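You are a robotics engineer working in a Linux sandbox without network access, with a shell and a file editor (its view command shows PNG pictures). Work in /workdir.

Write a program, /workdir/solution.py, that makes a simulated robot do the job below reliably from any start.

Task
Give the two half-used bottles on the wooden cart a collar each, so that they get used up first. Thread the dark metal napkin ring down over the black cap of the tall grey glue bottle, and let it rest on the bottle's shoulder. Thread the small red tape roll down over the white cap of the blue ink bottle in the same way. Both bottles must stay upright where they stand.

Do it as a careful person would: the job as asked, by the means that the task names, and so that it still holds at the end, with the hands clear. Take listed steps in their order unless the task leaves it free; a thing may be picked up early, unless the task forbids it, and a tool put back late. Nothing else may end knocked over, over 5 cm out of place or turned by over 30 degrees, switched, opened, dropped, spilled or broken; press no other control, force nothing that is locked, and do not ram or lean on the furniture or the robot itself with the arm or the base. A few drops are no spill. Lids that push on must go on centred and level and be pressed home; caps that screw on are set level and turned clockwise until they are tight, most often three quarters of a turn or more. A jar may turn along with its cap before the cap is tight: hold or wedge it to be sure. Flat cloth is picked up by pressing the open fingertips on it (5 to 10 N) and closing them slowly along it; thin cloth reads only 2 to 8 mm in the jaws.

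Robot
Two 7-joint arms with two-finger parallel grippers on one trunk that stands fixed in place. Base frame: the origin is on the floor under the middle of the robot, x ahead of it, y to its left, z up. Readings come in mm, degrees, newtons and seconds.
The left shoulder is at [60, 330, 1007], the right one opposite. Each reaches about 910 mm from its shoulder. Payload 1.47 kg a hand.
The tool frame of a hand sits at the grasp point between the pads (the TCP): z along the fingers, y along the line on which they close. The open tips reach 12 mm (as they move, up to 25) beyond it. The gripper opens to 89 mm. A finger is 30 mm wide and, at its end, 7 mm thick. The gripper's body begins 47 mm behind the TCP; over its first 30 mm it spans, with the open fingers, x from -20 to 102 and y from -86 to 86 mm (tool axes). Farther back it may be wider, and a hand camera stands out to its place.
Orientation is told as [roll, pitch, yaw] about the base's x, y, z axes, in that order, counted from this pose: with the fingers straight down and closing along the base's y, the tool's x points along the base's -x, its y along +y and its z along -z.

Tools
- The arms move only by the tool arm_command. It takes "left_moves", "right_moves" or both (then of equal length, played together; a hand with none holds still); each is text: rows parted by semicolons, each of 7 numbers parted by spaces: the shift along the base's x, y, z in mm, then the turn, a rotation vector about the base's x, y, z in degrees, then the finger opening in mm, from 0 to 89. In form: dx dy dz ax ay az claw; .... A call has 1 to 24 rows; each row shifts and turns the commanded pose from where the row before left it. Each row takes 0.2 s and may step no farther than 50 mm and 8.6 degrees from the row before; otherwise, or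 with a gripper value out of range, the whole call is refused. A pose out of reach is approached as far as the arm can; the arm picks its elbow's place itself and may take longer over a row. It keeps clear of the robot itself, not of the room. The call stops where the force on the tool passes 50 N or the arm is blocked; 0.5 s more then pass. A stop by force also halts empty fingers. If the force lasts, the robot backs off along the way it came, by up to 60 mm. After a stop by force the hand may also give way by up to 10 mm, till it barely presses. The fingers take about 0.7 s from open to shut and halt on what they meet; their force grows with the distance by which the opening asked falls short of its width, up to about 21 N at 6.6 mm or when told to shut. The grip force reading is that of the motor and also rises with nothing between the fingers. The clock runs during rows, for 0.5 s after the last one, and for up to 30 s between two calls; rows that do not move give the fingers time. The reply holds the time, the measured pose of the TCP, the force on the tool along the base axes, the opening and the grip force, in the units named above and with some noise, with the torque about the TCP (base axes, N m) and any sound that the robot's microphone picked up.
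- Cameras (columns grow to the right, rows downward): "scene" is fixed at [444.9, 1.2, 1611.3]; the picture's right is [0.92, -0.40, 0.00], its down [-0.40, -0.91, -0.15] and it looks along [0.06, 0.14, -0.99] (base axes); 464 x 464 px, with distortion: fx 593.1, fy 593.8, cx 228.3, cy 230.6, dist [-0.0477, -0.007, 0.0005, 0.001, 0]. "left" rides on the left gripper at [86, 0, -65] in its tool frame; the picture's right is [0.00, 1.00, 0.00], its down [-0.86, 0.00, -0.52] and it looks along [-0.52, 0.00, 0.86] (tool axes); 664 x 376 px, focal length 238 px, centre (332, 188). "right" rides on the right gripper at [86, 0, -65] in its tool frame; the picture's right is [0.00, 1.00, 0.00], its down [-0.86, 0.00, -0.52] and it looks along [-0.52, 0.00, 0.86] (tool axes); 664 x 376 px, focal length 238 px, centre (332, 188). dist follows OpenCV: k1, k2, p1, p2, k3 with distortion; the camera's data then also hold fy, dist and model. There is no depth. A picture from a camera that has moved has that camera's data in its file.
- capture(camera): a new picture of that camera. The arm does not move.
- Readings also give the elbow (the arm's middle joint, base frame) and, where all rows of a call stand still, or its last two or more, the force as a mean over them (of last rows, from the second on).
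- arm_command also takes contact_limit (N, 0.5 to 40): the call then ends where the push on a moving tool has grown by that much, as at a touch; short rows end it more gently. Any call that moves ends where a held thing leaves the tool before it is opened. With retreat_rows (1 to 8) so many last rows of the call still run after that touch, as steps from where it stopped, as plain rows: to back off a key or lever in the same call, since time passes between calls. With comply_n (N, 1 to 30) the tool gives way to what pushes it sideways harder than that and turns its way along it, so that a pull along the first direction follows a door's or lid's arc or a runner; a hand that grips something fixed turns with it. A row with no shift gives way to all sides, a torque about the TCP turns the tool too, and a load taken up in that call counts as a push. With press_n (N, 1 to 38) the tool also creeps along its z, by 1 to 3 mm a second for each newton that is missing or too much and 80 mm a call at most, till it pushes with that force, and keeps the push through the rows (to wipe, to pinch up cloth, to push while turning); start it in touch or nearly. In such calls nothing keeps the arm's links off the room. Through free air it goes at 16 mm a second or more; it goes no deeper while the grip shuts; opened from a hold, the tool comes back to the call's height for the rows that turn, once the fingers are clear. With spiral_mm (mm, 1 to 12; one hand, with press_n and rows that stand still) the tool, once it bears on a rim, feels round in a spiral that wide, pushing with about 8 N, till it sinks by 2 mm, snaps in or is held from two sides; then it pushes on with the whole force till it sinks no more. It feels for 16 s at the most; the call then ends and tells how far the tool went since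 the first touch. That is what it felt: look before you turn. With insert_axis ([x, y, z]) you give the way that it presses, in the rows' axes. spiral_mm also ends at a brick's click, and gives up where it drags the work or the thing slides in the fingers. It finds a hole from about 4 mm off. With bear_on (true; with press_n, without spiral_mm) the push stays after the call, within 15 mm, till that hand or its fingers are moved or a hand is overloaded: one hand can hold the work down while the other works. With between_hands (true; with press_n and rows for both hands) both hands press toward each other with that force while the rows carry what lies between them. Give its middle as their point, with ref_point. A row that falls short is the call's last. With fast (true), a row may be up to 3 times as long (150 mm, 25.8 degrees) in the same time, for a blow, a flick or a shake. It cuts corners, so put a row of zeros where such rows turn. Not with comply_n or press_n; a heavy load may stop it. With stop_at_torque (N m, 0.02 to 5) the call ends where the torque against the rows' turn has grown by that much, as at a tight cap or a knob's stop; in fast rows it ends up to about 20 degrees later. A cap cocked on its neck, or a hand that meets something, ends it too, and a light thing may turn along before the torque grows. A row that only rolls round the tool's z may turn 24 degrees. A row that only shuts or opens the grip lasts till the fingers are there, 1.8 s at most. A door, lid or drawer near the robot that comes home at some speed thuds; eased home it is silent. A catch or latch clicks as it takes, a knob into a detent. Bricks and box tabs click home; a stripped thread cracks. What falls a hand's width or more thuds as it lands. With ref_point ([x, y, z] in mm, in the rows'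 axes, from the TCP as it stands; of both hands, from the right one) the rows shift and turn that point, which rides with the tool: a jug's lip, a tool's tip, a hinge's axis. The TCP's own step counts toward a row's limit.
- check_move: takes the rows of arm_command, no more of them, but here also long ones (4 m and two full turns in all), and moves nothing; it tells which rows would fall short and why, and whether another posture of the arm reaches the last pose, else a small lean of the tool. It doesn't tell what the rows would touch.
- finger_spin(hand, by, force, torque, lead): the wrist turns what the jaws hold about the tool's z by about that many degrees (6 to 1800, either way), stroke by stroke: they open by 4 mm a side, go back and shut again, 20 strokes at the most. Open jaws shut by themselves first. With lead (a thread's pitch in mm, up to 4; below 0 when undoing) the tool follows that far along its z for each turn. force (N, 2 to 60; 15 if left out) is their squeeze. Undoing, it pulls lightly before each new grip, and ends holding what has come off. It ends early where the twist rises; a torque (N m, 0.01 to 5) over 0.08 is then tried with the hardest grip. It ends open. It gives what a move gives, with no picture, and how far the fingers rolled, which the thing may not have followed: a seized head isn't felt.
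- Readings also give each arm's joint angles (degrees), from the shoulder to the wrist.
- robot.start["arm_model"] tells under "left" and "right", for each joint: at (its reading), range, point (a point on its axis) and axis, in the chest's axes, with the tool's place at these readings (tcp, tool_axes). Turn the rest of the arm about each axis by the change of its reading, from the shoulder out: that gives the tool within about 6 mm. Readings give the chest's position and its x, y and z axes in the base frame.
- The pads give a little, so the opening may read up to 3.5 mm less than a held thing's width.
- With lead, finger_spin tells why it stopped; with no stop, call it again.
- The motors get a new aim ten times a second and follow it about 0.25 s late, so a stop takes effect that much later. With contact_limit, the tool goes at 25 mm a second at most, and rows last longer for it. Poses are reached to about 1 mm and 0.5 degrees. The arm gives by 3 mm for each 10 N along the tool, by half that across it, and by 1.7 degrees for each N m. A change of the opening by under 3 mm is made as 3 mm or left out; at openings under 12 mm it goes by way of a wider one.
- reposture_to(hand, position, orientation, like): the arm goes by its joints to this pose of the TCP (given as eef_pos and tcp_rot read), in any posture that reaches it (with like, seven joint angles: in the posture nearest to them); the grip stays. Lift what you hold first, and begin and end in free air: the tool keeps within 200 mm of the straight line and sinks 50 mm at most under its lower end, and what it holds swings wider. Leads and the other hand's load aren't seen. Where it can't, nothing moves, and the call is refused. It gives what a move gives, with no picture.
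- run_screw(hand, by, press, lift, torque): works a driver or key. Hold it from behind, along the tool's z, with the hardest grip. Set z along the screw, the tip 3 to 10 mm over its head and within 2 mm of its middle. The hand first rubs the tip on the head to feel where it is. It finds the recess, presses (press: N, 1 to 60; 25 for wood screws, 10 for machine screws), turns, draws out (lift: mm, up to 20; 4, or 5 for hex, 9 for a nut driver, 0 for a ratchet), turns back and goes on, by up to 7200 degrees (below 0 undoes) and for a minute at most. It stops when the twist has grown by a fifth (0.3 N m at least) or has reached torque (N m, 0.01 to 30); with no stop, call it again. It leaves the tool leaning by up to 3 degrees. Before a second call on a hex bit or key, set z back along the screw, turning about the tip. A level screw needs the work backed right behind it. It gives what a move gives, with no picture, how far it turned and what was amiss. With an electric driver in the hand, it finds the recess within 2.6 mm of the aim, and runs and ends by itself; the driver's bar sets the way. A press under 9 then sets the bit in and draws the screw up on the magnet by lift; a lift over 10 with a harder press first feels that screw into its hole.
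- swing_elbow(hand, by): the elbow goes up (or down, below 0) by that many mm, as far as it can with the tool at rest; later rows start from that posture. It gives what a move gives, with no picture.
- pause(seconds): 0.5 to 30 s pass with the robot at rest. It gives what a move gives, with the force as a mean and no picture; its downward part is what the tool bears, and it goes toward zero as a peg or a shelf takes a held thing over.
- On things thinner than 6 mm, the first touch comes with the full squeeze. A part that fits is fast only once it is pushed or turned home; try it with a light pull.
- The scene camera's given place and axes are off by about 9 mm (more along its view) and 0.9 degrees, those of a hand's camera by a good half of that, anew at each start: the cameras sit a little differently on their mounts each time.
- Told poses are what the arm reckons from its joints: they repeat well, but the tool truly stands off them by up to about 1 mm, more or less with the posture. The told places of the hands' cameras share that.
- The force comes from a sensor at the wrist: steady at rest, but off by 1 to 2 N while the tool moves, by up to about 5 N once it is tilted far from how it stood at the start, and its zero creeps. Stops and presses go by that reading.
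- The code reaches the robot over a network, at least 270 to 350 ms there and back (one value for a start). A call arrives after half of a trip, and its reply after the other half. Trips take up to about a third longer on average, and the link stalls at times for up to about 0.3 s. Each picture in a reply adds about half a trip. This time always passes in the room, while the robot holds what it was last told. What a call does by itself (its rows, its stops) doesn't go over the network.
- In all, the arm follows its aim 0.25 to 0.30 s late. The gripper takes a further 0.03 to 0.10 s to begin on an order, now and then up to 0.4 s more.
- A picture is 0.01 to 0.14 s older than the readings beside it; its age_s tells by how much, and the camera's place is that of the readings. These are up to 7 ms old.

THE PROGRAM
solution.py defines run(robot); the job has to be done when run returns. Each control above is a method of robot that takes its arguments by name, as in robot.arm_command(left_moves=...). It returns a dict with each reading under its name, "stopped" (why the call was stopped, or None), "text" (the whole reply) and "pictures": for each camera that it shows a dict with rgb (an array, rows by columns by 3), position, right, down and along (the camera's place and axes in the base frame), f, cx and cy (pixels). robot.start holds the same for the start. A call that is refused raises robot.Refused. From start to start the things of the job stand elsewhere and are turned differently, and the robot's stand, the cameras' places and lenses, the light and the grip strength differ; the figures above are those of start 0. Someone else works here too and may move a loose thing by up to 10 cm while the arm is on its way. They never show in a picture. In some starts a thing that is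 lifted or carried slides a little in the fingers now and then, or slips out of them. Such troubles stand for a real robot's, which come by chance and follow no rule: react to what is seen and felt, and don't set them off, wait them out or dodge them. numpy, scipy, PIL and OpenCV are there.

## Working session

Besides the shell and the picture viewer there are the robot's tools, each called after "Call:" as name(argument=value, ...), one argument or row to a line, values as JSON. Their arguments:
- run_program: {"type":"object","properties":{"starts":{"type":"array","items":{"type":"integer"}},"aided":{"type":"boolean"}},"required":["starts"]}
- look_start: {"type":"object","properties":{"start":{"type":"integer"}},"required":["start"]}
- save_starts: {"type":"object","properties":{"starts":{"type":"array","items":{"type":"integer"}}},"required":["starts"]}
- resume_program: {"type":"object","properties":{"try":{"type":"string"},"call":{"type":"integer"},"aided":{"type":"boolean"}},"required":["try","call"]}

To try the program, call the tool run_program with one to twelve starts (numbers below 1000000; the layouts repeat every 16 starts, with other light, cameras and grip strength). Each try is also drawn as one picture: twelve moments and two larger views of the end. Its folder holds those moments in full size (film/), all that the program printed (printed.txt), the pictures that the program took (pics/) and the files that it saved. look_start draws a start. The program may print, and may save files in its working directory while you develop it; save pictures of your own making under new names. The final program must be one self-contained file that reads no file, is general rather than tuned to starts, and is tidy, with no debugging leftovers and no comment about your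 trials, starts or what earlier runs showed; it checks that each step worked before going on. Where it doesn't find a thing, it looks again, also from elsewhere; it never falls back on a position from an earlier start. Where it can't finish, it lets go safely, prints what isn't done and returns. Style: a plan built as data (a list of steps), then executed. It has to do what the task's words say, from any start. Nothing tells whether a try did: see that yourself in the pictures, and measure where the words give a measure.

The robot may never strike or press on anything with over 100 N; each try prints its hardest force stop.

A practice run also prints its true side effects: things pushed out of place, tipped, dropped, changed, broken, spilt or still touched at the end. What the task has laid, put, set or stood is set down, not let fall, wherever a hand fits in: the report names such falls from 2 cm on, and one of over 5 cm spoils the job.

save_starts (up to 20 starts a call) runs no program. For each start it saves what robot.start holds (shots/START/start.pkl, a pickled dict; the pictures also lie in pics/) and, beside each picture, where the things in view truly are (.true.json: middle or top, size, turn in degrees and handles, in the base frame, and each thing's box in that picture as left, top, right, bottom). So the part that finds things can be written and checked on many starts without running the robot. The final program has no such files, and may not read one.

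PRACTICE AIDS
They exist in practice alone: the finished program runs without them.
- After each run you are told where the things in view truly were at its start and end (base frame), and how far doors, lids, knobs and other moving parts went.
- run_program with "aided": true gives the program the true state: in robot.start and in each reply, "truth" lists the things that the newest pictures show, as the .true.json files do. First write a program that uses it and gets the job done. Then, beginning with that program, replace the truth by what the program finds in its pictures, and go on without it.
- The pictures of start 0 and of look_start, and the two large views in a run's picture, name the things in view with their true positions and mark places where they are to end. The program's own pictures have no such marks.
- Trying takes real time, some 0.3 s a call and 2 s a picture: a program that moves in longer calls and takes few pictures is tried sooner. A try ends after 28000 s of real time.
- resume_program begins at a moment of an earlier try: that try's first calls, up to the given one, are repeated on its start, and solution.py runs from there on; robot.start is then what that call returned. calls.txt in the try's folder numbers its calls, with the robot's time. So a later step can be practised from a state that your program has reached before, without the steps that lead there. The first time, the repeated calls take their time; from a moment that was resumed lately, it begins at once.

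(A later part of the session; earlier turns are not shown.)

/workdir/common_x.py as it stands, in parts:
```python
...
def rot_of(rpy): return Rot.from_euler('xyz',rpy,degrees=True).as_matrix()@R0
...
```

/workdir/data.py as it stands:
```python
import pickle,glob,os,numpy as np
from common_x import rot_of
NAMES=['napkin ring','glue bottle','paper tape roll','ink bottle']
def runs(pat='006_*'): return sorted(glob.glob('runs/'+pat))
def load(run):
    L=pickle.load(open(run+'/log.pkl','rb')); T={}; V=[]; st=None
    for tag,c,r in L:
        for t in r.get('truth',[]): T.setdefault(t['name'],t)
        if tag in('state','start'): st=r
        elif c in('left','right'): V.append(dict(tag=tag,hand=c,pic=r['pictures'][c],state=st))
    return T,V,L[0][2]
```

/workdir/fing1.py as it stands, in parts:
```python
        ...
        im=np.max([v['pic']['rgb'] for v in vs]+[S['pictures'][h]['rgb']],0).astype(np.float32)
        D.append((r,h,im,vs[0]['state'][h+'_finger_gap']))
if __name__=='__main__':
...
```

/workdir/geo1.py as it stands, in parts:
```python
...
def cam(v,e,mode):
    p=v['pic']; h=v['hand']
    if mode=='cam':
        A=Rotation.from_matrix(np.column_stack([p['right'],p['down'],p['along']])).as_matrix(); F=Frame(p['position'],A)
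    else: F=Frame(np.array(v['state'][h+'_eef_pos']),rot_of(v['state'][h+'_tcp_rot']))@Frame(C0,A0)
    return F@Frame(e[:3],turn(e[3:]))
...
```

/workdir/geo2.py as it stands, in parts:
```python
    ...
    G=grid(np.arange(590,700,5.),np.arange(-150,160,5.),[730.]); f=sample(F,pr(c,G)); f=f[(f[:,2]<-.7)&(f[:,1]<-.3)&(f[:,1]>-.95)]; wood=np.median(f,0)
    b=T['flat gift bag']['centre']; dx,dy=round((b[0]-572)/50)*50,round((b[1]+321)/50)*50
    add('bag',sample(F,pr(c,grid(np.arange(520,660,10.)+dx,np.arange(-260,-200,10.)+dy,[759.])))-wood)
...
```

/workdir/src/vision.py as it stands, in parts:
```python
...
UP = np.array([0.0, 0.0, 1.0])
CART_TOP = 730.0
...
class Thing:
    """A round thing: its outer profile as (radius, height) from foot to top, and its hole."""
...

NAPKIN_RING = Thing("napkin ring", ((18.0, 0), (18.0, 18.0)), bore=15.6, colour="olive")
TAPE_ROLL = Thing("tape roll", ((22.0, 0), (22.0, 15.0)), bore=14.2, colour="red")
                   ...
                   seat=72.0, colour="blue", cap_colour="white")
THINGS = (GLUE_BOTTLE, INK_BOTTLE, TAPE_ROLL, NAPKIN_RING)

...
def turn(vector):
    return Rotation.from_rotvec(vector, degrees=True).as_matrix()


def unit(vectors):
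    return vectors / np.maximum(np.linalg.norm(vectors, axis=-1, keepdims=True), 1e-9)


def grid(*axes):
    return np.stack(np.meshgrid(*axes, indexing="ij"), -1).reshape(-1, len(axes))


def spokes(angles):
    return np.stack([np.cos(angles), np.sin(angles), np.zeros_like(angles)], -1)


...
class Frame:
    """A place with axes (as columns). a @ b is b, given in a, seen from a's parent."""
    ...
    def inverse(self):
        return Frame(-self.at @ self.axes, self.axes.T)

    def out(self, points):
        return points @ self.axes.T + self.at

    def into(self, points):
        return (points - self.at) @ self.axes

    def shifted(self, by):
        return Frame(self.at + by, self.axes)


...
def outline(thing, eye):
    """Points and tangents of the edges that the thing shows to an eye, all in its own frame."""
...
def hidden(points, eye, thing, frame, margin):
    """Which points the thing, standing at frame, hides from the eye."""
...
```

```bash
cd /workdir; cp src/vision.py src/p1_base.py; python3 - <<'E'
s=open('src/p1_base.py').read()
a=s.index('NAPKIN_RING ='); b=s.index('THINGS =')
s=s[:a]+'''NAPKIN_RING = Thing("napkin ring", ((18.0, 0), (18.0, 18.0)), bore=15.4, colour="olive")
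TAPE_ROLL = Thing("tape roll", ((21.8, 0), (21.8, 15.0)), bore=14.4, colour="red")
GLUE_BOTTLE = Thing("glue bottle", ((21.0, 0), (21.0, 87.5), (12.6, 97.5), (12.3, 123.3)),
                    seat=97.0, colour="grey", cap_colour="black")
INK_BOTTLE = Thing("ink bottle", ((16.9, 0), (16.9, 66.0), (10.5, 73.6), (10.2, 93.0)),
                   seat=72.0, colour="blue", cap_colour="white")
'''+s[b:]
open('src/p1_base.py','w').write(s)
E
cat > src/p2_see.py <<'E'


# ---------------------------------------------------------------- the hand's shape

def fingertip(gap):
    """How far the fingertips reach beyond the TCP at this opening."""
    return 24.6 - 13.0 * (gap / 89.0) ** 2


def finger_blocks(gap):
    """Pads and their links as blocks (low corner, high corner) in the tool frame."""
    side, tip = gap / 2, fingertip(gap)
    blocks = np.array([[[-15.5, side, tip - 38], [15.5, side + 7.5, tip]],
                       [[-10, side, tip - 48], [10, side + 14, tip - 8]],
                       [[-15, side - 4, tip - 62], [15, side + 24, tip - 40]],
                       [[-12, side, tip - 78], [12, side + 38, tip - 56]],
                       [[-9, 30, -90], [9, side + 48, tip - 66]]])
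    return np.vstack([blocks, blocks * [1, -1, 1]])


def block_points(block, spacing):
    """Points spread over the faces of a block."""
    points = grid(*(np.linspace(a, b, max(2, int(abs(b - a) / spacing) + 1)) for a, b in zip(*block)))
    return points[(np.isclose(points, block[0]) | np.isclose(points, block[1])).any(1)]


# ---------------------------------------------------------------- pictures

CAMERA_MOUNT = Frame(np.array([86.0, 0.0, -65.0]),
                     unit(np.array([[0, 1, 0], [-0.856, 0, -0.517], [-0.517, 0, 0.856]])).T)
# Straight edges of an open finger that its camera sees; y counts from the pad's face.
FINGER_EDGES = (((-14.5, -0.2, 7.0), (-14.5, -0.2, -22.0), 24), ((11.0, -0.2, 11.5), (-11.0, -0.2, 11.5), 14),
                ((14.8, 6.0, 11.4), (14.8, 2.5, 11.4), 4), ((16.1, 6.3, -1.0), (16.1, 6.3, 9.0), 10),
                ((7.9, 13.4, -22.0), (7.9, 13.4, -7.0), 16))
# Mean and spread of (log brightness, log green/red, log blue/red), counted from the cart's wood.
COLOURS = {"wood": ((-0.1, 0.0, 0.0), (0.45, 0.08, 0.17)),
           "olive": ((-0.9, 0.13, 0.24), (0.5, 0.12, 0.22)),
           "red": ((-0.3, -0.65, -0.24), (0.7, 0.22, 0.28)),
           "grey": ((0.55, 0.38, 0.80), (0.45, 0.10, 0.20)),
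           "black": ((-0.35, 0.35, 0.72), (0.3, 0.08, 0.18)),
           "blue": ((0.05, 0.70, 1.65), (0.6, 0.28, 0.42)),
           "white": ((0.95, 0.38, 0.76), (0.3, 0.09, 0.17)),
           "dark green": ((-0.4, 0.48, 0.77), (0.35, 0.08, 0.16))}
CONTRAST = np.array([[0.33, 0.33, 0.33], [1.2, -1.2, 0], [0.5, 0.5, -1.0]], np.float32).T


def sample(image, pixels):
    """The image's values at fractional pixel places, in an array of any shape."""
    flat = pixels.reshape(-1, 2).astype(np.float32)
    padded = np.concatenate([flat, np.zeros((512 - len(flat) % 512, 2), np.float32)])
    values = cv2.remap(image, padded.reshape(-1, 512, 2), None, cv2.INTER_LINEAR,
                       borderMode=cv2.BORDER_REPLICATE)
    channels = image.shape[2:]
    return values.reshape(-1, *channels)[:len(flat)].reshape(*pixels.shape[:-1], *channels)


class Picture:
    """A picture with its lens; points are given in the camera's frame."""

    def __init__(self, rgb, lens):
        self.image = rgb.astype(np.float32)
        self.focal, self.centre = lens["f"], np.array([lens["cx"], lens["cy"]]) - 0.5

    def project(self, points):
        return self.focal * points[..., :2] / np.maximum(points[..., 2:], 5.0) + self.centre

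    def within(self, pixels):
        rows, columns = self.image.shape[:2]
        return (pixels > 3).all(-1) & (pixels < [columns - 4, rows - 4]).all(-1)

    def normals(self, points, tangents):
        return unit(self.project(points + 0.1 * tangents) - self.project(points))[:, ::-1] * [-1, 1]

    def nearest_edges(self, pixels, normals, reach):
        """For each pixel, how far along its normal the likeliest edge lies, and how clear it is."""
        steps = np.arange(-reach - 1.5, reach + 1.6, 0.5)
        lines = pixels[:, None] + steps[:, None] * normals[:, None]
        colours = sum(sample(self.image, lines + k * normals[:, None, ::-1] * [1, -1]) for k in (-1, 0, 1)) / 3
        change = np.linalg.norm((colours[:, 4:] - colours[:, :-4]) @ CONTRAST, axis=-1)
        change /= colours.mean((1, 2))[:, None] + 20
        before, here, after, steps = change[:, :-2], change[:, 1:-1], change[:, 2:], steps[3:-3]
        peaks = np.where((here >= before) & (here > after), here, 0)
        best = np.arange(len(pixels)), np.argmax(np.sqrt(peaks) * np.exp(-0.5 * (steps / reach) ** 2), 1)
        bend = np.minimum(before[best] - 2 * here[best] + after[best], -1e-6)
        offsets = steps[best[1]] + np.clip(0.25 * (before[best] - after[best]) / bend, -0.5, 0.5)
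        return offsets, np.clip((peaks[best] - 0.04) / 0.14, 0, 1)

    def fit(self, edges, guess, slack, reaches=(5, 3, 2, 2)):
        """Move a body till its edges lie on the picture's. Gives its frame and the share that fits.

        edges(frame) gives visible points and tangents in the body's own frame; slack is the
        likely error of the guess along and about the body's axes.
        """
        frame, total, stiffness = guess, np.zeros(6), 1 / np.maximum(slack, 1e-3) ** 2
        for reach in reaches:
            points, tangents = edges(frame)
            if len(points) < 15:
                return frame, 0.0
            pixels = self.project(frame.out(points))
            normals = self.normals(frame.out(points), tangents @ frame.axes.T)
            offsets, clarity = self.nearest_edges(pixels, normals, reach)
            motions = [*np.eye(3), *(np.cross(axis, points) for axis in np.radians(np.eye(3)))]
            slopes = np.stack([np.sum((self.project(frame.out(points + 0.01 * m)) - pixels) * normals, 1) * 100
                               for m in motions], 1)
            step = np.zeros(6)
            for scale in reach * np.array([1, 0.5, 0.3, 0.25, 0.25]):
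                weighted = slopes.T * clarity / (1 + ((offsets - slopes @ step) / scale) ** 2)
                step = np.linalg.solve(weighted @ slopes + np.diag(stiffness), weighted @ offsets - stiffness * total)
            total += step
            frame = guess @ Frame(total[:3], turn(total[3:]))
        return frame, float(np.mean(clarity * (np.abs(offsets - slopes @ step) < 1.1)))


def camera_mount(pictures, gap):
    """Where a hand's camera sits in the tool frame, from the outline of its open fingers."""
    picture = Picture(np.max([p["rgb"] for p in pictures], 0), pictures[0])
    points, tangents = [], []
    for side in (1, -1):
        for start, end, count in FINGER_EDGES:
            line = (np.linspace(start, end, count) + [0, gap / 2, 0]) * [1, side, 1]
            points.append(line)
            tangents.append(np.tile(side * unit(line[1] - line[0]), (count, 1)))
    points, tangents = np.vstack(points), np.vstack(tangents)
    tool = CAMERA_MOUNT.inverse()
    outward = 3 * picture.normals(tool.out(points), tangents @ tool.axes.T)
    light = np.log(picture.image.mean(2) + 10)
    light = np.minimum(light, np.percentile(light, 40))
    shifts = grid(np.arange(-15, 15.1, 1.5), np.arange(-15, 15.1, 1.5), np.arange(-27, 27.1, 3))
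    pixels = picture.project(tool.out(points) + shifts[:, None])
    contrast = (sample(light, pixels + outward) - sample(light, pixels - outward)) * picture.within(pixels)

    def edges(frame):
        shown = picture.within(picture.project(frame.out(points)))
        return points[shown], tangents[shown]

    tool, support = picture.fit(edges, tool.shifted(shifts[np.argmax(contrast.mean(1))]), [9, 9, 9, 1.5, 1.5, 1.5])
    return tool.inverse(), support


class View(Picture):
    """A hand camera's picture, placed in the base frame."""

    def __init__(self, picture, tool, gap, mount):
        super().__init__(picture["rgb"], picture)
        self.tool, self.camera = tool, tool @ mount
        logs = np.log(cv2.GaussianBlur(self.image, (0, 0), 0.8) + 6)
        self.tint = np.dstack([logs.mean(2), logs[..., 1] - logs[..., 0], logs[..., 2] - logs[..., 0]])
        self.fingers = np.zeros(logs.shape[:2], np.uint8)
        for block in finger_blocks(gap):
            corners = self.project(mount.into(block_points(block, np.inf))).round().astype(np.int32)
            cv2.fillConvexPoly(self.fingers, cv2.convexHull(corners), 1)
        self.fingers = cv2.dilate(self.fingers, np.ones((7, 7), np.uint8))

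    def pixels(self, points):
        return self.project(self.camera.into(points))

    def shows(self, points, others=(), fingers=True):
        """Which points are in the picture, hidden neither by the fingers nor by the other things."""
        pixels = self.pixels(points)
        shown = self.within(pixels)
        if fingers:
            shown &= sample(self.fingers, pixels) == 0
        for thing, frame in others:
            shown &= ~hidden(points, self.camera.at, thing, frame, 1.5)
        return shown

    def likeness(self, colour, points):
        """From 0 to 1: how much the picture has that colour at these points."""
        mean, spread = np.float32(COLOURS[colour])
        distance = np.sum(((self.tint - mean) / spread) ** 2, -1)
        return sample(1 / (1 + (distance / 2.5) ** 3), self.pixels(points))

    def edges(self, thing, frame, others, fingers=True):
        """The visible edge points and tangents of a thing at frame, and the share that nothing covers."""
        points, tangents = outline(thing, frame.into(self.camera.at))
        facing = ~hidden(frame.out(points), self.camera.at, thing, frame, -0.3)
        shown = facing & self.shows(frame.out(points), others, fingers)
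        return points[shown], tangents[shown], shown.sum() / max(facing.sum(), 1)

    def locate(self, thing, guess, slack, others=(), fingers=True):
        """Fit the thing's outline near the guess. Gives its frame and the share of the outline that fits."""
        frame, support = self.fit(lambda f: self.edges(thing, self.camera @ f, others, fingers)[:2],
                                  self.camera.inverse() @ guess, slack)
        return self.camera @ frame, support

    def colour_match(self, thing, feet):
        """For each place of the foot, from 0 to 1: how well the colours suit the upright thing."""
        toward = unit((self.camera.at - feet) * [1, 1, 0])
        axes = np.stack([toward, np.cross(UP, toward), np.broadcast_to(UP, toward.shape)], 1)
        around, front = spokes(np.radians(np.arange(0, 360, 36))), spokes(np.radians([-60, -30, 0, 30, 60]))
        if thing.bore:
            parts = [(thing.colour, around * (thing.radius + thing.bore) / 2 + thing.height * UP),
                     ("wood", around * (thing.radius + 12) + thing.height / 2 * UP)]
        else:
            body = front * (thing.radius - 2)
            parts = [(thing.cap_colour, around * thing.profile[-1][0] * 0.7 + (thing.height - 2) * UP),
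                     (thing.colour, np.vstack([body + (thing.profile[1][1] - drop) * UP for drop in (0, 10)])),
                     ("wood", front * (thing.radius + 10))]
        match = np.ones(len(feet))
        for colour, offsets in parts:
            points = feet[:, None] + offsets @ axes
            shown = self.shows(points)
            match *= (np.sum(self.likeness(colour, points) * shown, 1) + 0.3) / (shown.sum(1) + 1)
        return match ** (1 / len(parts))


# ---------------------------------------------------------------- the cart

class Cart:
    """A map of the cart's top: the row of tall boxes at its back and the flat things on it."""
    CELL = 3.0
    XS, YS = np.arange(420.0, 921.0, CELL), np.arange(-345.0, 346.0, CELL)
    BOX_HEIGHT, LID_OVERHANG, FLAT_HEIGHT = 245.0, 4.0, 32.0

    def __init__(self, views):
        self.cells = grid(self.XS, self.YS, [CART_TOP])
        seen = np.array([view.shows(self.cells) for view in views])

        def merged(layers):
            return (np.sum(seen * layers, 0) / np.maximum(seen.sum(0), 1)).reshape(len(self.XS), -1)

        self.wood = merged([view.likeness("wood", self.cells) for view in views])
        flat = merged([view.likeness("dark green", self.cells) for view in views])
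        pale = merged([sample(view.tint, view.pixels(self.cells))[:, 2] > 0.22 for view in views])
        self.back = self.find_back(self.wood, np.clip(pale - flat, 0, 1))
        self.to_boxes = self.signed_distance(self.XS[:, None] >= self.back - self.LID_OVERHANG)
        self.to_flat = self.signed_distance(ndimage.binary_opening(flat > 0.55, np.ones((9, 9))))

    def find_back(self, wood, pale):
        """For each y, the x at which the wood ends at the foot of the boxes."""
        def mean_over(layer, first, last):
            band = np.mean([np.roll(layer, -k, 0) for k in range(first, last + 1)], 0)
            return ndimage.uniform_filter1d(band, 9, axis=1)

        foot = (np.sqrt(mean_over(wood, -2, -1) * mean_over(pale, 0, 1))
                * mean_over(wood, -12, -1) * mean_over(pale, 0, 15))[12:-15]
        back, strength = self.XS[12:-15][foot.argmax(0)] - self.CELL / 2, foot.max(0)
        good = strength > 0.3
        if good.sum() < 20:
            raise Setback("the back of the cart was not made out")
        good &= np.abs(back - np.median(back[good])) < 35
        back = ndimage.median_filter(back[good], 9, mode="nearest")
        after = np.searchsorted(self.YS[good], self.YS).clip(0, len(back) - 1)
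        return ndimage.minimum_filter1d(np.minimum(back[after], back[np.maximum(after - 1, 0)]), 5)

    def signed_distance(self, taken):
        if not taken.any():
            return np.full(taken.shape, 500, np.float32)
        outside, inside = ndimage.distance_transform_edt(~taken), ndimage.distance_transform_edt(taken)
        return np.float32(np.where(taken, 0.5 - inside, outside - 0.5) * self.CELL)

    def read(self, layer, points):
        return sample(np.float32(layer), (points[..., 1::-1] - [self.YS[0], self.XS[0]]) / self.CELL)

    def places_for(self, thing):
        return self.cells[self.read(self.to_boxes, self.cells) > thing.radius - 10]
E
cat > src/p3_find.py <<'E'


# ---------------------------------------------------------------- finding things

ON_CART = (8, 8, 0.3, 0, 0, 0)


def find_upright(view, thing, cart, others, expected=None):
    """The frame of a thing that stands upright anywhere on the cart, or None."""
    feet = cart.places_for(thing)
    feet = feet[view.within(view.pixels(feet + thing.height / 2 * UP))]
    match = view.colour_match(thing, feet) if len(feet) else np.zeros(1)
    guesses = [expected] if expected else []
    while len(guesses) < 4 and match.max() > 0.4:
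        guesses.append(Frame(feet[match.argmax()]))
        match = match * (np.linalg.norm(feet - guesses[-1].at, axis=1) > 9)
    best, best_score = None, 0.0
    for guess in guesses:
        frame, support = view.locate(thing, Frame(np.append(guess.at[:2], CART_TOP)), ON_CART, others)
        colour, share = view.colour_match(thing, frame.at[None])[0], view.edges(thing, frame, others)[2]
        if support > 0.55 and colour > 0.5 and share > 0.5 and support * colour * share ** 0.5 > best_score:
            best, best_score = frame, support * colour * share ** 0.5
    return best
E
cat > tsee.py <<'E'
import sys,time
from data import *
class Setback(Exception): pass
exec(''.join(open('src/'+f).read() for f in('p1_base.py','p2_see.py','p3_find.py')))
np.set_printoptions(suppress=True,linewidth=200,precision=2)
TH=dict(zip(NAMES,[NAPKIN_RING,GLUE_BOTTLE,TAPE_ROLL,INK_BOTTLE]))
maps=[]; st={}; t0=time.time(); nv=0
for r in runs():
    T,V,S=load(r); FR={n:Frame(np.r_[T[n]['centre'][:2],730.]) for n in NAMES}
    b=T['flat gift bag']['centre']; dx,dy=round((b[0]-572)/50)*50,round((b[1]+321)/50)*50
    for h in('left','right'):
        vs=[v for v in V if v['hand']==h]
        m,sup=camera_mount([v['pic'] for v in vs[:3]],vs[0]['state'][h+'_finger_gap'])
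        W=[View(v['pic'],Frame(np.array(v['state'][h+'_eef_pos']),rot_of(v['state'][h+'_tcp_rot'])),v['state'][h+'_finger_gap'],m) for v in vs]
        G=grid(np.arange(590,710,6.),np.arange(-150,150,6.),[730.])
        wood=np.median(np.vstack([sample(w.tint,w.pixels(G[w.shows(G)])) for w in W[:3]]),0)
        for w in W: w.tint-=wood
        c=Cart(W[:3]); true=np.where(c.YS>19+dy,711.5,734)+dx; e=(c.back-true)
        print(r[-7:],h[0],'mount sup %.2f'%sup,'wall err',e[(c.YS>-200+dy)&(c.YS<-20+dy)].min(),e[(c.YS>30+dy)].min(),e.max(),end=' ')
        if h=='left': maps.append(np.dstack([c.wood,c.to_flat<0,c.to_boxes<0]))
        for k,w in enumerate(W):
            nv+=1
            for n in NAMES:
                oth=[(TH[m],FR[m]) for m in NAMES if m!=n]; sh=w.edges(TH[n],FR[n],oth)[2]
                f=find_upright(w,TH[n],c,[] if k==0 else oth)
                if f is None:
                    if sh>.6:
                        g,s=w.locate(TH[n],FR[n],ON_CART,oth); print('MISS',k,n[:4],'%.2f %.2f %.2f'%(sh,s,w.colour_match(TH[n],g.at[None])[0]),end='; ')
                elif np.linalg.norm(f.at-FR[n].at)>4.5: print('WRONG',k,n[:4],f.at-FR[n].at,'%.2f %.2f %.2f'%(sh,w.locate(TH[n],f,ON_CART,oth)[1],w.colour_match(TH[n],f.at[None])[0]),end='; ')
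                else: st.setdefault(n,[]).append((w.locate(TH[n],f,ON_CART,oth)[1],w.colour_match(TH[n],f.at[None])[0]))
        print()
for n,s in st.items(): print(n,len(s),np.percentile(s,[0,10,50],axis=0).T.tolist().__repr__()[:0],np.percentile(s,[0,10,50],axis=0).T.ravel())
print((time.time()-t0)/nv)
cv2.imwrite('m.png',(np.vstack([np.hstack(maps[:4]),np.hstack(maps[4:8])])*255).astype(np.uint8)[...,::-1])
E
python3 tsee.py
```

```text
<string>:366: RuntimeWarning: invalid value encountered in sqrt
Traceback (most recent call last):
  File "/workdir/tsee.py", line 18, in <module>
    c=Cart(W[:3]); true=np.where(c.YS>19+dy,711.5,734)+dx; e=(c.back-true)
  File "<string>", line 356, in __init__
  File "<string>", line 371, in find_back
Setback: the back of the cart was not made out
```

View /workdir/m.png

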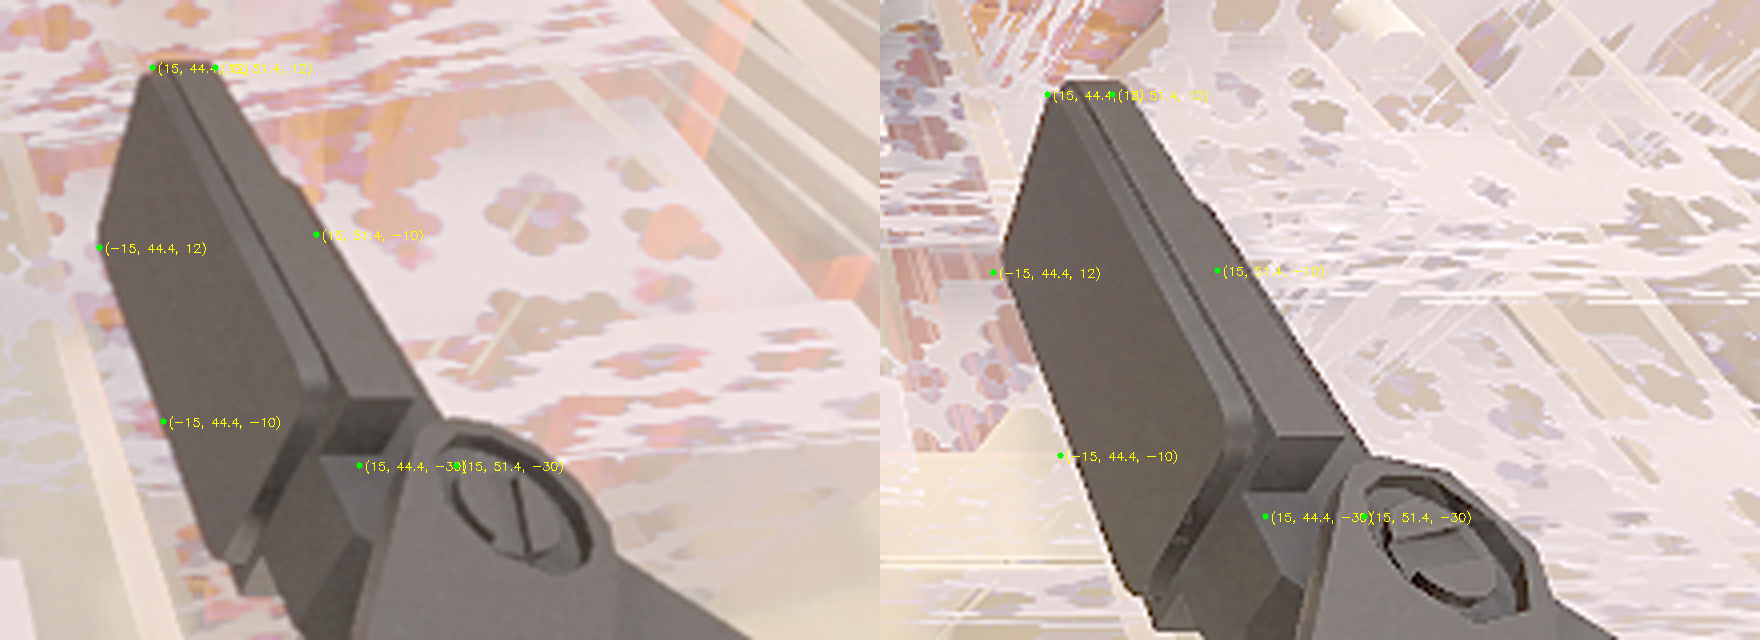

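```bash
cd /workdir && ls && wc -l src/*.py && cat src/p1_base.py
```

```text
E.npy
ba.py
cal.pkl
common_x.py
crop.py
data.py
fing0.py
fing1.py
geo0.py
geo1.py
geo2.py
m.png
m2.png
m_hand.png
m_scene.png
mkcal.py
mont.py
obs.pkl
outline.py
pics
runs
shots
solution.py
src
start0
summ.py
tsee.py
   21 src/eng0.py
  131 src/p1_base.py
  256 src/p2_see.py
   23 src/p3_find.py
  131 src/vision.py
  562 total
"""Thread the napkin ring over the glue bottle's cap and the tape roll over the ink bottle's cap.

Lengths are in mm, angles in degrees, places in the base frame unless a name says otherwise.
"""
from dataclasses import dataclass, field

import cv2
import numpy as np
from scipy import ndimage
from scipy.spatial.transform import Rotation

UP = np.array([0.0, 0.0, 1.0])
CART_TOP = 730.0
FINGERS_DOWN = np.diag([-1.0, 1.0, -1.0])


# ---------------------------------------------------------------- the things

@dataclass(frozen=True)
class Thing:
    """A round thing: its outer profile as (radius, height) from foot to top, and its hole."""
    name: str
    profile: tuple
    bore: float = 0.0      # radius of a ring's hole
    seat: float = 0.0      # height at which a collar's foot rests on a bottle
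    colour: str = ""
    cap_colour: str = ""

    @property
    def radius(self):
        return self.profile[0][0]

    @property
    def height(self):
        return self.profile[-1][1]


NAPKIN_RING = Thing("napkin ring", ((18.0, 0), (18.0, 18.0)), bore=15.4, colour="olive")
TAPE_ROLL = Thing("tape roll", ((21.8, 0), (21.8, 15.0)), bore=14.4, colour="red")
GLUE_BOTTLE = Thing("glue bottle", ((21.0, 0), (21.0, 87.5), (12.6, 97.5), (12.3, 123.3)),
                    seat=97.0, colour="grey", cap_colour="black")
INK_BOTTLE = Thing("ink bottle", ((16.9, 0), (16.9, 66.0), (10.5, 73.6), (10.2, 93.0)),
                   seat=72.0, colour="blue", cap_colour="white")
THINGS = (GLUE_BOTTLE, INK_BOTTLE, TAPE_ROLL, NAPKIN_RING)


# ---------------------------------------------------------------- geometry

def turn(vector):
    return Rotation.from_rotvec(vector, degrees=True).as_matrix()


def unit(vectors):
    return vectors / np.maximum(np.linalg.norm(vectors, axis=-1, keepdims=True), 1e-9)


def grid(*axes):
    return np.stack(np.meshgrid(*axes, indexing="ij"), -1).reshape(-1, len(axes))


def spokes(angles):
    return np.stack([np.cos(angles), np.sin(angles), np.zeros_like(angles)], -1)


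@dataclass(frozen=True, eq=False)
class Frame:
    """A place with axes (as columns). a @ b is b, given in a, seen from a's parent."""
    at: np.ndarray
    axes: np.ndarray = field(default_factory=lambda: np.eye(3))

    def __matmul__(self, other):
        return Frame(self.out(other.at), self.axes @ other.axes)

    def inverse(self):
        return Frame(-self.at @ self.axes, self.axes.T)

    def out(self, points):
        return points @ self.axes.T + self.at

    def into(self, points):
        return (points - self.at) @ self.axes

    def shifted(self, by):
        return Frame(self.at + by, self.axes)


def contains(thing, points, margin=0.0):
    """Which points, given in the thing's own frame, lie in it."""
    radius, height = np.hypot(points[..., 0], points[..., 1]), points[..., 2]
    radii, heights = np.transpose(thing.profile)
    return ((height > -margin) & (height < thing.height + margin)
            & (radius < np.interp(height, heights, radii) + margin)
            & (radius >= thing.bore - margin if thing.bore else True))


def outline(thing, eye):
    """Points and tangents of the edges that the thing shows to an eye, all in its own frame."""
    around = spokes(np.linspace(0, 2 * np.pi, 60, endpoint=False))
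    corners = [(thing.bore, 0), *thing.profile, (thing.bore, thing.height)]
    corners += corners[:1] if thing.bore else []
    corners = np.array(corners, float)
    normals = unit(np.diff(corners, axis=0)[:, ::-1] * [1, -1])
    points, tangents = [], []
    for k in range(1, len(corners) - (0 if thing.bore else 1)):
        circle = corners[k, 0] * around + corners[k, 1] * UP
        before, after = (np.sum((n[0] * around + n[1] * UP) * (eye - circle), 1) > 0
                         for n in (normals[k - 1], normals[k % len(normals)]))
        cap_foot = not thing.bore and k == len(corners) - 3
        shown = before & after if cap_foot else before != after
        points.append(circle[shown])
        tangents.append(np.cross(UP, around[shown]))
    distance, bearing = np.hypot(eye[0], eye[1]), np.arctan2(eye[1], eye[0])
    for (r0, z0), (r1, z1), normal in zip(thing.profile, thing.profile[1:], normals[1:]):
        cosine = (r0 - normal[1] * (eye[2] - z0) / normal[0]) / max(distance, 1e-6)
        if abs(cosine) < 1:
            count = int(np.clip((z1 - z0) / 2, 3, 20))
            for side in spokes(bearing + np.arccos(cosine) * np.array([1, -1])):
                line = np.linspace(r0 * side + z0 * UP, r1 * side + z1 * UP, count + 2)[1:-1]
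                points.append(line)
                tangents.append(np.tile(unit(line[1] - line[0]), (count, 1)))
    return np.vstack(points), np.vstack(tangents)


def hidden(points, eye, thing, frame, margin):
    """Which points the thing, standing at frame, hides from the eye."""
    start, ray = frame.into(points), unit(frame.into(eye) - frame.into(points))
    nearest = np.sum((thing.height / 2 * UP - start) * ray, 1)
    size = np.hypot(thing.radius, thing.height / 2) + max(margin, 0)
    steps = nearest[:, None] + np.arange(-size, size, 1.5)
    inside = contains(thing, start[:, None] + steps[..., None] * ray[:, None], margin)
    return (inside & (steps > 0)).any(1)
```

```bash
cd /workdir && cat src/p2_see.py
```

```text
# ---------------------------------------------------------------- the hand's shape

def fingertip(gap):
    """How far the fingertips reach beyond the TCP at this opening."""
    return 24.6 - 13.0 * (gap / 89.0) ** 2


def finger_blocks(gap):
    """Pads and their links as blocks (low corner, high corner) in the tool frame."""
    side, tip = gap / 2, fingertip(gap)
    blocks = np.array([[[-15.5, side, tip - 38], [15.5, side + 7.5, tip]],
                       [[-10, side, tip - 48], [10, side + 14, tip - 8]],
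                       [[-15, side - 4, tip - 62], [15, side + 24, tip - 40]],
                       [[-12, side, tip - 78], [12, side + 38, tip - 56]],
                       [[-9, 30, -90], [9, side + 48, tip - 66]]])
    return np.vstack([blocks, blocks * [1, -1, 1]])


def block_points(block, spacing):
    """Points spread over the faces of a block."""
    points = grid(*(np.linspace(a, b, max(2, int(abs(b - a) / spacing) + 1)) for a, b in zip(*block)))
    return points[(np.isclose(points, block[0]) | np.isclose(points, block[1])).any(1)]


# ---------------------------------------------------------------- pictures

CAMERA_MOUNT = Frame(np.array([86.0, 0.0, -65.0]),
                     unit(np.array([[0, 1, 0], [-0.856, 0, -0.517], [-0.517, 0, 0.856]])).T)
# Straight edges of an open finger that its camera sees; y counts from the pad's face.
FINGER_EDGES = (((-14.5, -0.2, 7.0), (-14.5, -0.2, -22.0), 24), ((11.0, -0.2, 11.5), (-11.0, -0.2, 11.5), 14),
                ((14.8, 6.0, 11.4), (14.8, 2.5, 11.4), 4), ((16.1, 6.3, -1.0), (16.1, 6.3, 9.0), 10),
                ((7.9, 13.4, -22.0), (7.9, 13.4, -7.0), 16))
# Mean and spread of (log brightness, log green/red, log blue/red), counted from the cart's wood.
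COLOURS = {"wood": ((-0.1, 0.0, 0.0), (0.45, 0.08, 0.17)),
           "olive": ((-0.9, 0.13, 0.24), (0.5, 0.12, 0.22)),
           "red": ((-0.3, -0.65, -0.24), (0.7, 0.22, 0.28)),
           "grey": ((0.55, 0.38, 0.80), (0.45, 0.10, 0.20)),
           "black": ((-0.35, 0.35, 0.72), (0.3, 0.08, 0.18)),
           "blue": ((0.05, 0.70, 1.65), (0.6, 0.28, 0.42)),
           "white": ((0.95, 0.38, 0.76), (0.3, 0.09, 0.17)),
           "dark green": ((-0.4, 0.48, 0.77), (0.35, 0.08, 0.16))}
CONTRAST = np.array([[0.33, 0.33, 0.33], [1.2, -1.2, 0], [0.5, 0.5, -1.0]], np.float32).T


def sample(image, pixels):
    """The image's values at fractional pixel places, in an array of any shape."""
    flat = pixels.reshape(-1, 2).astype(np.float32)
    padded = np.concatenate([flat, np.zeros((512 - len(flat) % 512, 2), np.float32)])
    values = cv2.remap(image, padded.reshape(-1, 512, 2), None, cv2.INTER_LINEAR,
                       borderMode=cv2.BORDER_REPLICATE)
    channels = image.shape[2:]
    return values.reshape(-1, *channels)[:len(flat)].reshape(*pixels.shape[:-1], *channels)


class Picture:
    """A picture with its lens; points are given in the camera's frame."""

    def __init__(self, rgb, lens):
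        self.image = rgb.astype(np.float32)
        self.focal, self.centre = lens["f"], np.array([lens["cx"], lens["cy"]]) - 0.5

    def project(self, points):
        return self.focal * points[..., :2] / np.maximum(points[..., 2:], 5.0) + self.centre

    def within(self, pixels):
        rows, columns = self.image.shape[:2]
        return (pixels > 3).all(-1) & (pixels < [columns - 4, rows - 4]).all(-1)

    def normals(self, points, tangents):
        return unit(self.project(points + 0.1 * tangents) - self.project(points))[:, ::-1] * [-1, 1]

    def nearest_edges(self, pixels, normals, reach):
        """For each pixel, how far along its normal the likeliest edge lies, and how clear it is."""
        steps = np.arange(-reach - 1.5, reach + 1.6, 0.5)
        lines = pixels[:, None] + steps[:, None] * normals[:, None]
        colours = sum(sample(self.image, lines + k * normals[:, None, ::-1] * [1, -1]) for k in (-1, 0, 1)) / 3
        change = np.linalg.norm((colours[:, 4:] - colours[:, :-4]) @ CONTRAST, axis=-1)
        change /= colours.mean((1, 2))[:, None] + 20
        before, here, after, steps = change[:, :-2], change[:, 1:-1], change[:, 2:], steps[3:-3]
        peaks = np.where((here >= before) & (here > after), here, 0)
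        best = np.arange(len(pixels)), np.argmax(np.sqrt(peaks) * np.exp(-0.5 * (steps / reach) ** 2), 1)
        bend = np.minimum(before[best] - 2 * here[best] + after[best], -1e-6)
        offsets = steps[best[1]] + np.clip(0.25 * (before[best] - after[best]) / bend, -0.5, 0.5)
        return offsets, np.clip((peaks[best] - 0.04) / 0.14, 0, 1)

    def fit(self, edges, guess, slack, reaches=(5, 3, 2, 2)):
        """Move a body till its edges lie on the picture's. Gives its frame and the share that fits.

        edges(frame) gives visible points and tangents in the body's own frame; slack is the
        likely error of the guess along and about the body's axes.
        """
        frame, total, stiffness = guess, np.zeros(6), 1 / np.maximum(slack, 1e-3) ** 2
        for reach in reaches:
            points, tangents = edges(frame)
            if len(points) < 15:
                return frame, 0.0
            pixels = self.project(frame.out(points))
            normals = self.normals(frame.out(points), tangents @ frame.axes.T)
            offsets, clarity = self.nearest_edges(pixels, normals, reach)
            motions = [*np.eye(3), *(np.cross(axis, points) for axis in np.radians(np.eye(3)))]
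            slopes = np.stack([np.sum((self.project(frame.out(points + 0.01 * m)) - pixels) * normals, 1) * 100
                               for m in motions], 1)
            step = np.zeros(6)
            for scale in reach * np.array([1, 0.5, 0.3, 0.25, 0.25]):
                weighted = slopes.T * clarity / (1 + ((offsets - slopes @ step) / scale) ** 2)
                step = np.linalg.solve(weighted @ slopes + np.diag(stiffness), weighted @ offsets - stiffness * total)
            total += step
            frame = guess @ Frame(total[:3], turn(total[3:]))
        return frame, float(np.mean(clarity * (np.abs(offsets - slopes @ step) < 1.1)))


def camera_mount(pictures, gap):
    """Where a hand's camera sits in the tool frame, from the outline of its open fingers."""
    picture = Picture(np.max([p["rgb"] for p in pictures], 0), pictures[0])
    points, tangents = [], []
    for side in (1, -1):
        for start, end, count in FINGER_EDGES:
            line = (np.linspace(start, end, count) + [0, gap / 2, 0]) * [1, side, 1]
            points.append(line)
            tangents.append(np.tile(side * unit(line[1] - line[0]), (count, 1)))
    points, tangents = np.vstack(points), np.vstack(tangents)
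    tool = CAMERA_MOUNT.inverse()
    outward = 3 * picture.normals(tool.out(points), tangents @ tool.axes.T)
    light = np.log(picture.image.mean(2) + 10)
    light = np.minimum(light, np.percentile(light, 40))
    shifts = grid(np.arange(-15, 15.1, 1.5), np.arange(-15, 15.1, 1.5), np.arange(-27, 27.1, 3))
    pixels = picture.project(tool.out(points) + shifts[:, None])
    contrast = (sample(light, pixels + outward) - sample(light, pixels - outward)) * picture.within(pixels)

    def edges(frame):
        shown = picture.within(picture.project(frame.out(points)))
        return points[shown], tangents[shown]

    tool, support = picture.fit(edges, tool.shifted(shifts[np.argmax(contrast.mean(1))]), [9, 9, 9, 1.5, 1.5, 1.5])
    return tool.inverse(), support


class View(Picture):
    """A hand camera's picture, placed in the base frame."""

    def __init__(self, picture, tool, gap, mount):
        super().__init__(picture["rgb"], picture)
        self.tool, self.camera = tool, tool @ mount
        logs = np.log(cv2.GaussianBlur(self.image, (0, 0), 0.8) + 6)
        self.tint = np.dstack([logs.mean(2), logs[..., 1] - logs[..., 0], logs[..., 2] - logs[..., 0]])
        self.fingers = np.zeros(logs.shape[:2], np.uint8)
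        for block in finger_blocks(gap):
            corners = self.project(mount.into(block_points(block, np.inf))).round().astype(np.int32)
            cv2.fillConvexPoly(self.fingers, cv2.convexHull(corners), 1)
        self.fingers = cv2.dilate(self.fingers, np.ones((7, 7), np.uint8))

    def pixels(self, points):
        return self.project(self.camera.into(points))

    def shows(self, points, others=(), fingers=True):
        """Which points are in the picture, hidden neither by the fingers nor by the other things."""
        pixels = self.pixels(points)
        shown = self.within(pixels)
        if fingers:
            shown &= sample(self.fingers, pixels) == 0
        for thing, frame in others:
            shown &= ~hidden(points, self.camera.at, thing, frame, 1.5)
        return shown

    def likeness(self, colour, points):
        """From 0 to 1: how much the picture has that colour at these points."""
        mean, spread = np.float32(COLOURS[colour])
        distance = np.sum(((self.tint - mean) / spread) ** 2, -1)
        return sample(1 / (1 + (distance / 2.5) ** 3), self.pixels(points))

    def edges(self, thing, frame, others, fingers=True):
        """The visible edge points and tangents of a thing at frame, and the share that nothing covers."""
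        points, tangents = outline(thing, frame.into(self.camera.at))
        facing = ~hidden(frame.out(points), self.camera.at, thing, frame, -0.3)
        shown = facing & self.shows(frame.out(points), others, fingers)
        return points[shown], tangents[shown], shown.sum() / max(facing.sum(), 1)

    def locate(self, thing, guess, slack, others=(), fingers=True):
        """Fit the thing's outline near the guess. Gives its frame and the share of the outline that fits."""
        frame, support = self.fit(lambda f: self.edges(thing, self.camera @ f, others, fingers)[:2],
                                  self.camera.inverse() @ guess, slack)
        return self.camera @ frame, support

    def colour_match(self, thing, feet):
        """For each place of the foot, from 0 to 1: how well the colours suit the upright thing."""
        toward = unit((self.camera.at - feet) * [1, 1, 0])
        axes = np.stack([toward, np.cross(UP, toward), np.broadcast_to(UP, toward.shape)], 1)
        around, front = spokes(np.radians(np.arange(0, 360, 36))), spokes(np.radians([-60, -30, 0, 30, 60]))
        if thing.bore:
            parts = [(thing.colour, around * (thing.radius + thing.bore) / 2 + thing.height * UP),
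                     ("wood", around * (thing.radius + 12) + thing.height / 2 * UP)]
        else:
            body = front * (thing.radius - 2)
            parts = [(thing.cap_colour, around * thing.profile[-1][0] * 0.7 + (thing.height - 2) * UP),
                     (thing.colour, np.vstack([body + (thing.profile[1][1] - drop) * UP for drop in (0, 10)])),
                     ("wood", front * (thing.radius + 10))]
        match = np.ones(len(feet))
        for colour, offsets in parts:
            points = feet[:, None] + offsets @ axes
            shown = self.shows(points)
            match *= (np.sum(self.likeness(colour, points) * shown, 1) + 0.3) / (shown.sum(1) + 1)
        return match ** (1 / len(parts))


# ---------------------------------------------------------------- the cart

class Cart:
    """A map of the cart's top: the row of tall boxes at its back and the flat things on it."""
    CELL = 3.0
    XS, YS = np.arange(420.0, 921.0, CELL), np.arange(-345.0, 346.0, CELL)
    BOX_HEIGHT, LID_OVERHANG, FLAT_HEIGHT = 245.0, 4.0, 32.0

    def __init__(self, views):
        self.cells = grid(self.XS, self.YS, [CART_TOP])
        seen = np.array([view.shows(self.cells) for view in views])

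        def merged(layers):
            return (np.sum(seen * layers, 0) / np.maximum(seen.sum(0), 1)).reshape(len(self.XS), -1)

        self.wood = merged([view.likeness("wood", self.cells) for view in views])
        flat = merged([view.likeness("dark green", self.cells) for view in views])
        pale = merged([sample(view.tint, view.pixels(self.cells))[:, 2] > 0.22 for view in views])
        self.back = self.find_back(self.wood, np.clip(pale - flat, 0, 1))
        self.to_boxes = self.signed_distance(self.XS[:, None] >= self.back - self.LID_OVERHANG)
        self.to_flat = self.signed_distance(ndimage.binary_opening(flat > 0.55, np.ones((9, 9))))

    def find_back(self, wood, pale):
        """For each y, the x at which the wood ends at the foot of the boxes."""
        def mean_over(layer, first, last):
            band = np.mean([np.roll(layer, -k, 0) for k in range(first, last + 1)], 0)
            return ndimage.uniform_filter1d(band, 9, axis=1)

        foot = (np.sqrt(mean_over(wood, -2, -1) * mean_over(pale, 0, 1))
                * mean_over(wood, -12, -1) * mean_over(pale, 0, 15))[12:-15]
        back, strength = self.XS[12:-15][foot.argmax(0)] - self.CELL / 2, foot.max(0)
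        good = strength > 0.3
        if good.sum() < 20:
            raise Setback("the back of the cart was not made out")
        good &= np.abs(back - np.median(back[good])) < 35
        back = ndimage.median_filter(back[good], 9, mode="nearest")
        after = np.searchsorted(self.YS[good], self.YS).clip(0, len(back) - 1)
        return ndimage.minimum_filter1d(np.minimum(back[after], back[np.maximum(after - 1, 0)]), 5)

    def signed_distance(self, taken):
        if not taken.any():
            return np.full(taken.shape, 500, np.float32)
        outside, inside = ndimage.distance_transform_edt(~taken), ndimage.distance_transform_edt(taken)
        return np.float32(np.where(taken, 0.5 - inside, outside - 0.5) * self.CELL)

    def read(self, layer, points):
        return sample(np.float32(layer), (points[..., 1::-1] - [self.YS[0], self.XS[0]]) / self.CELL)

    def places_for(self, thing):
        return self.cells[self.read(self.to_boxes, self.cells) > thing.radius - 10]
```

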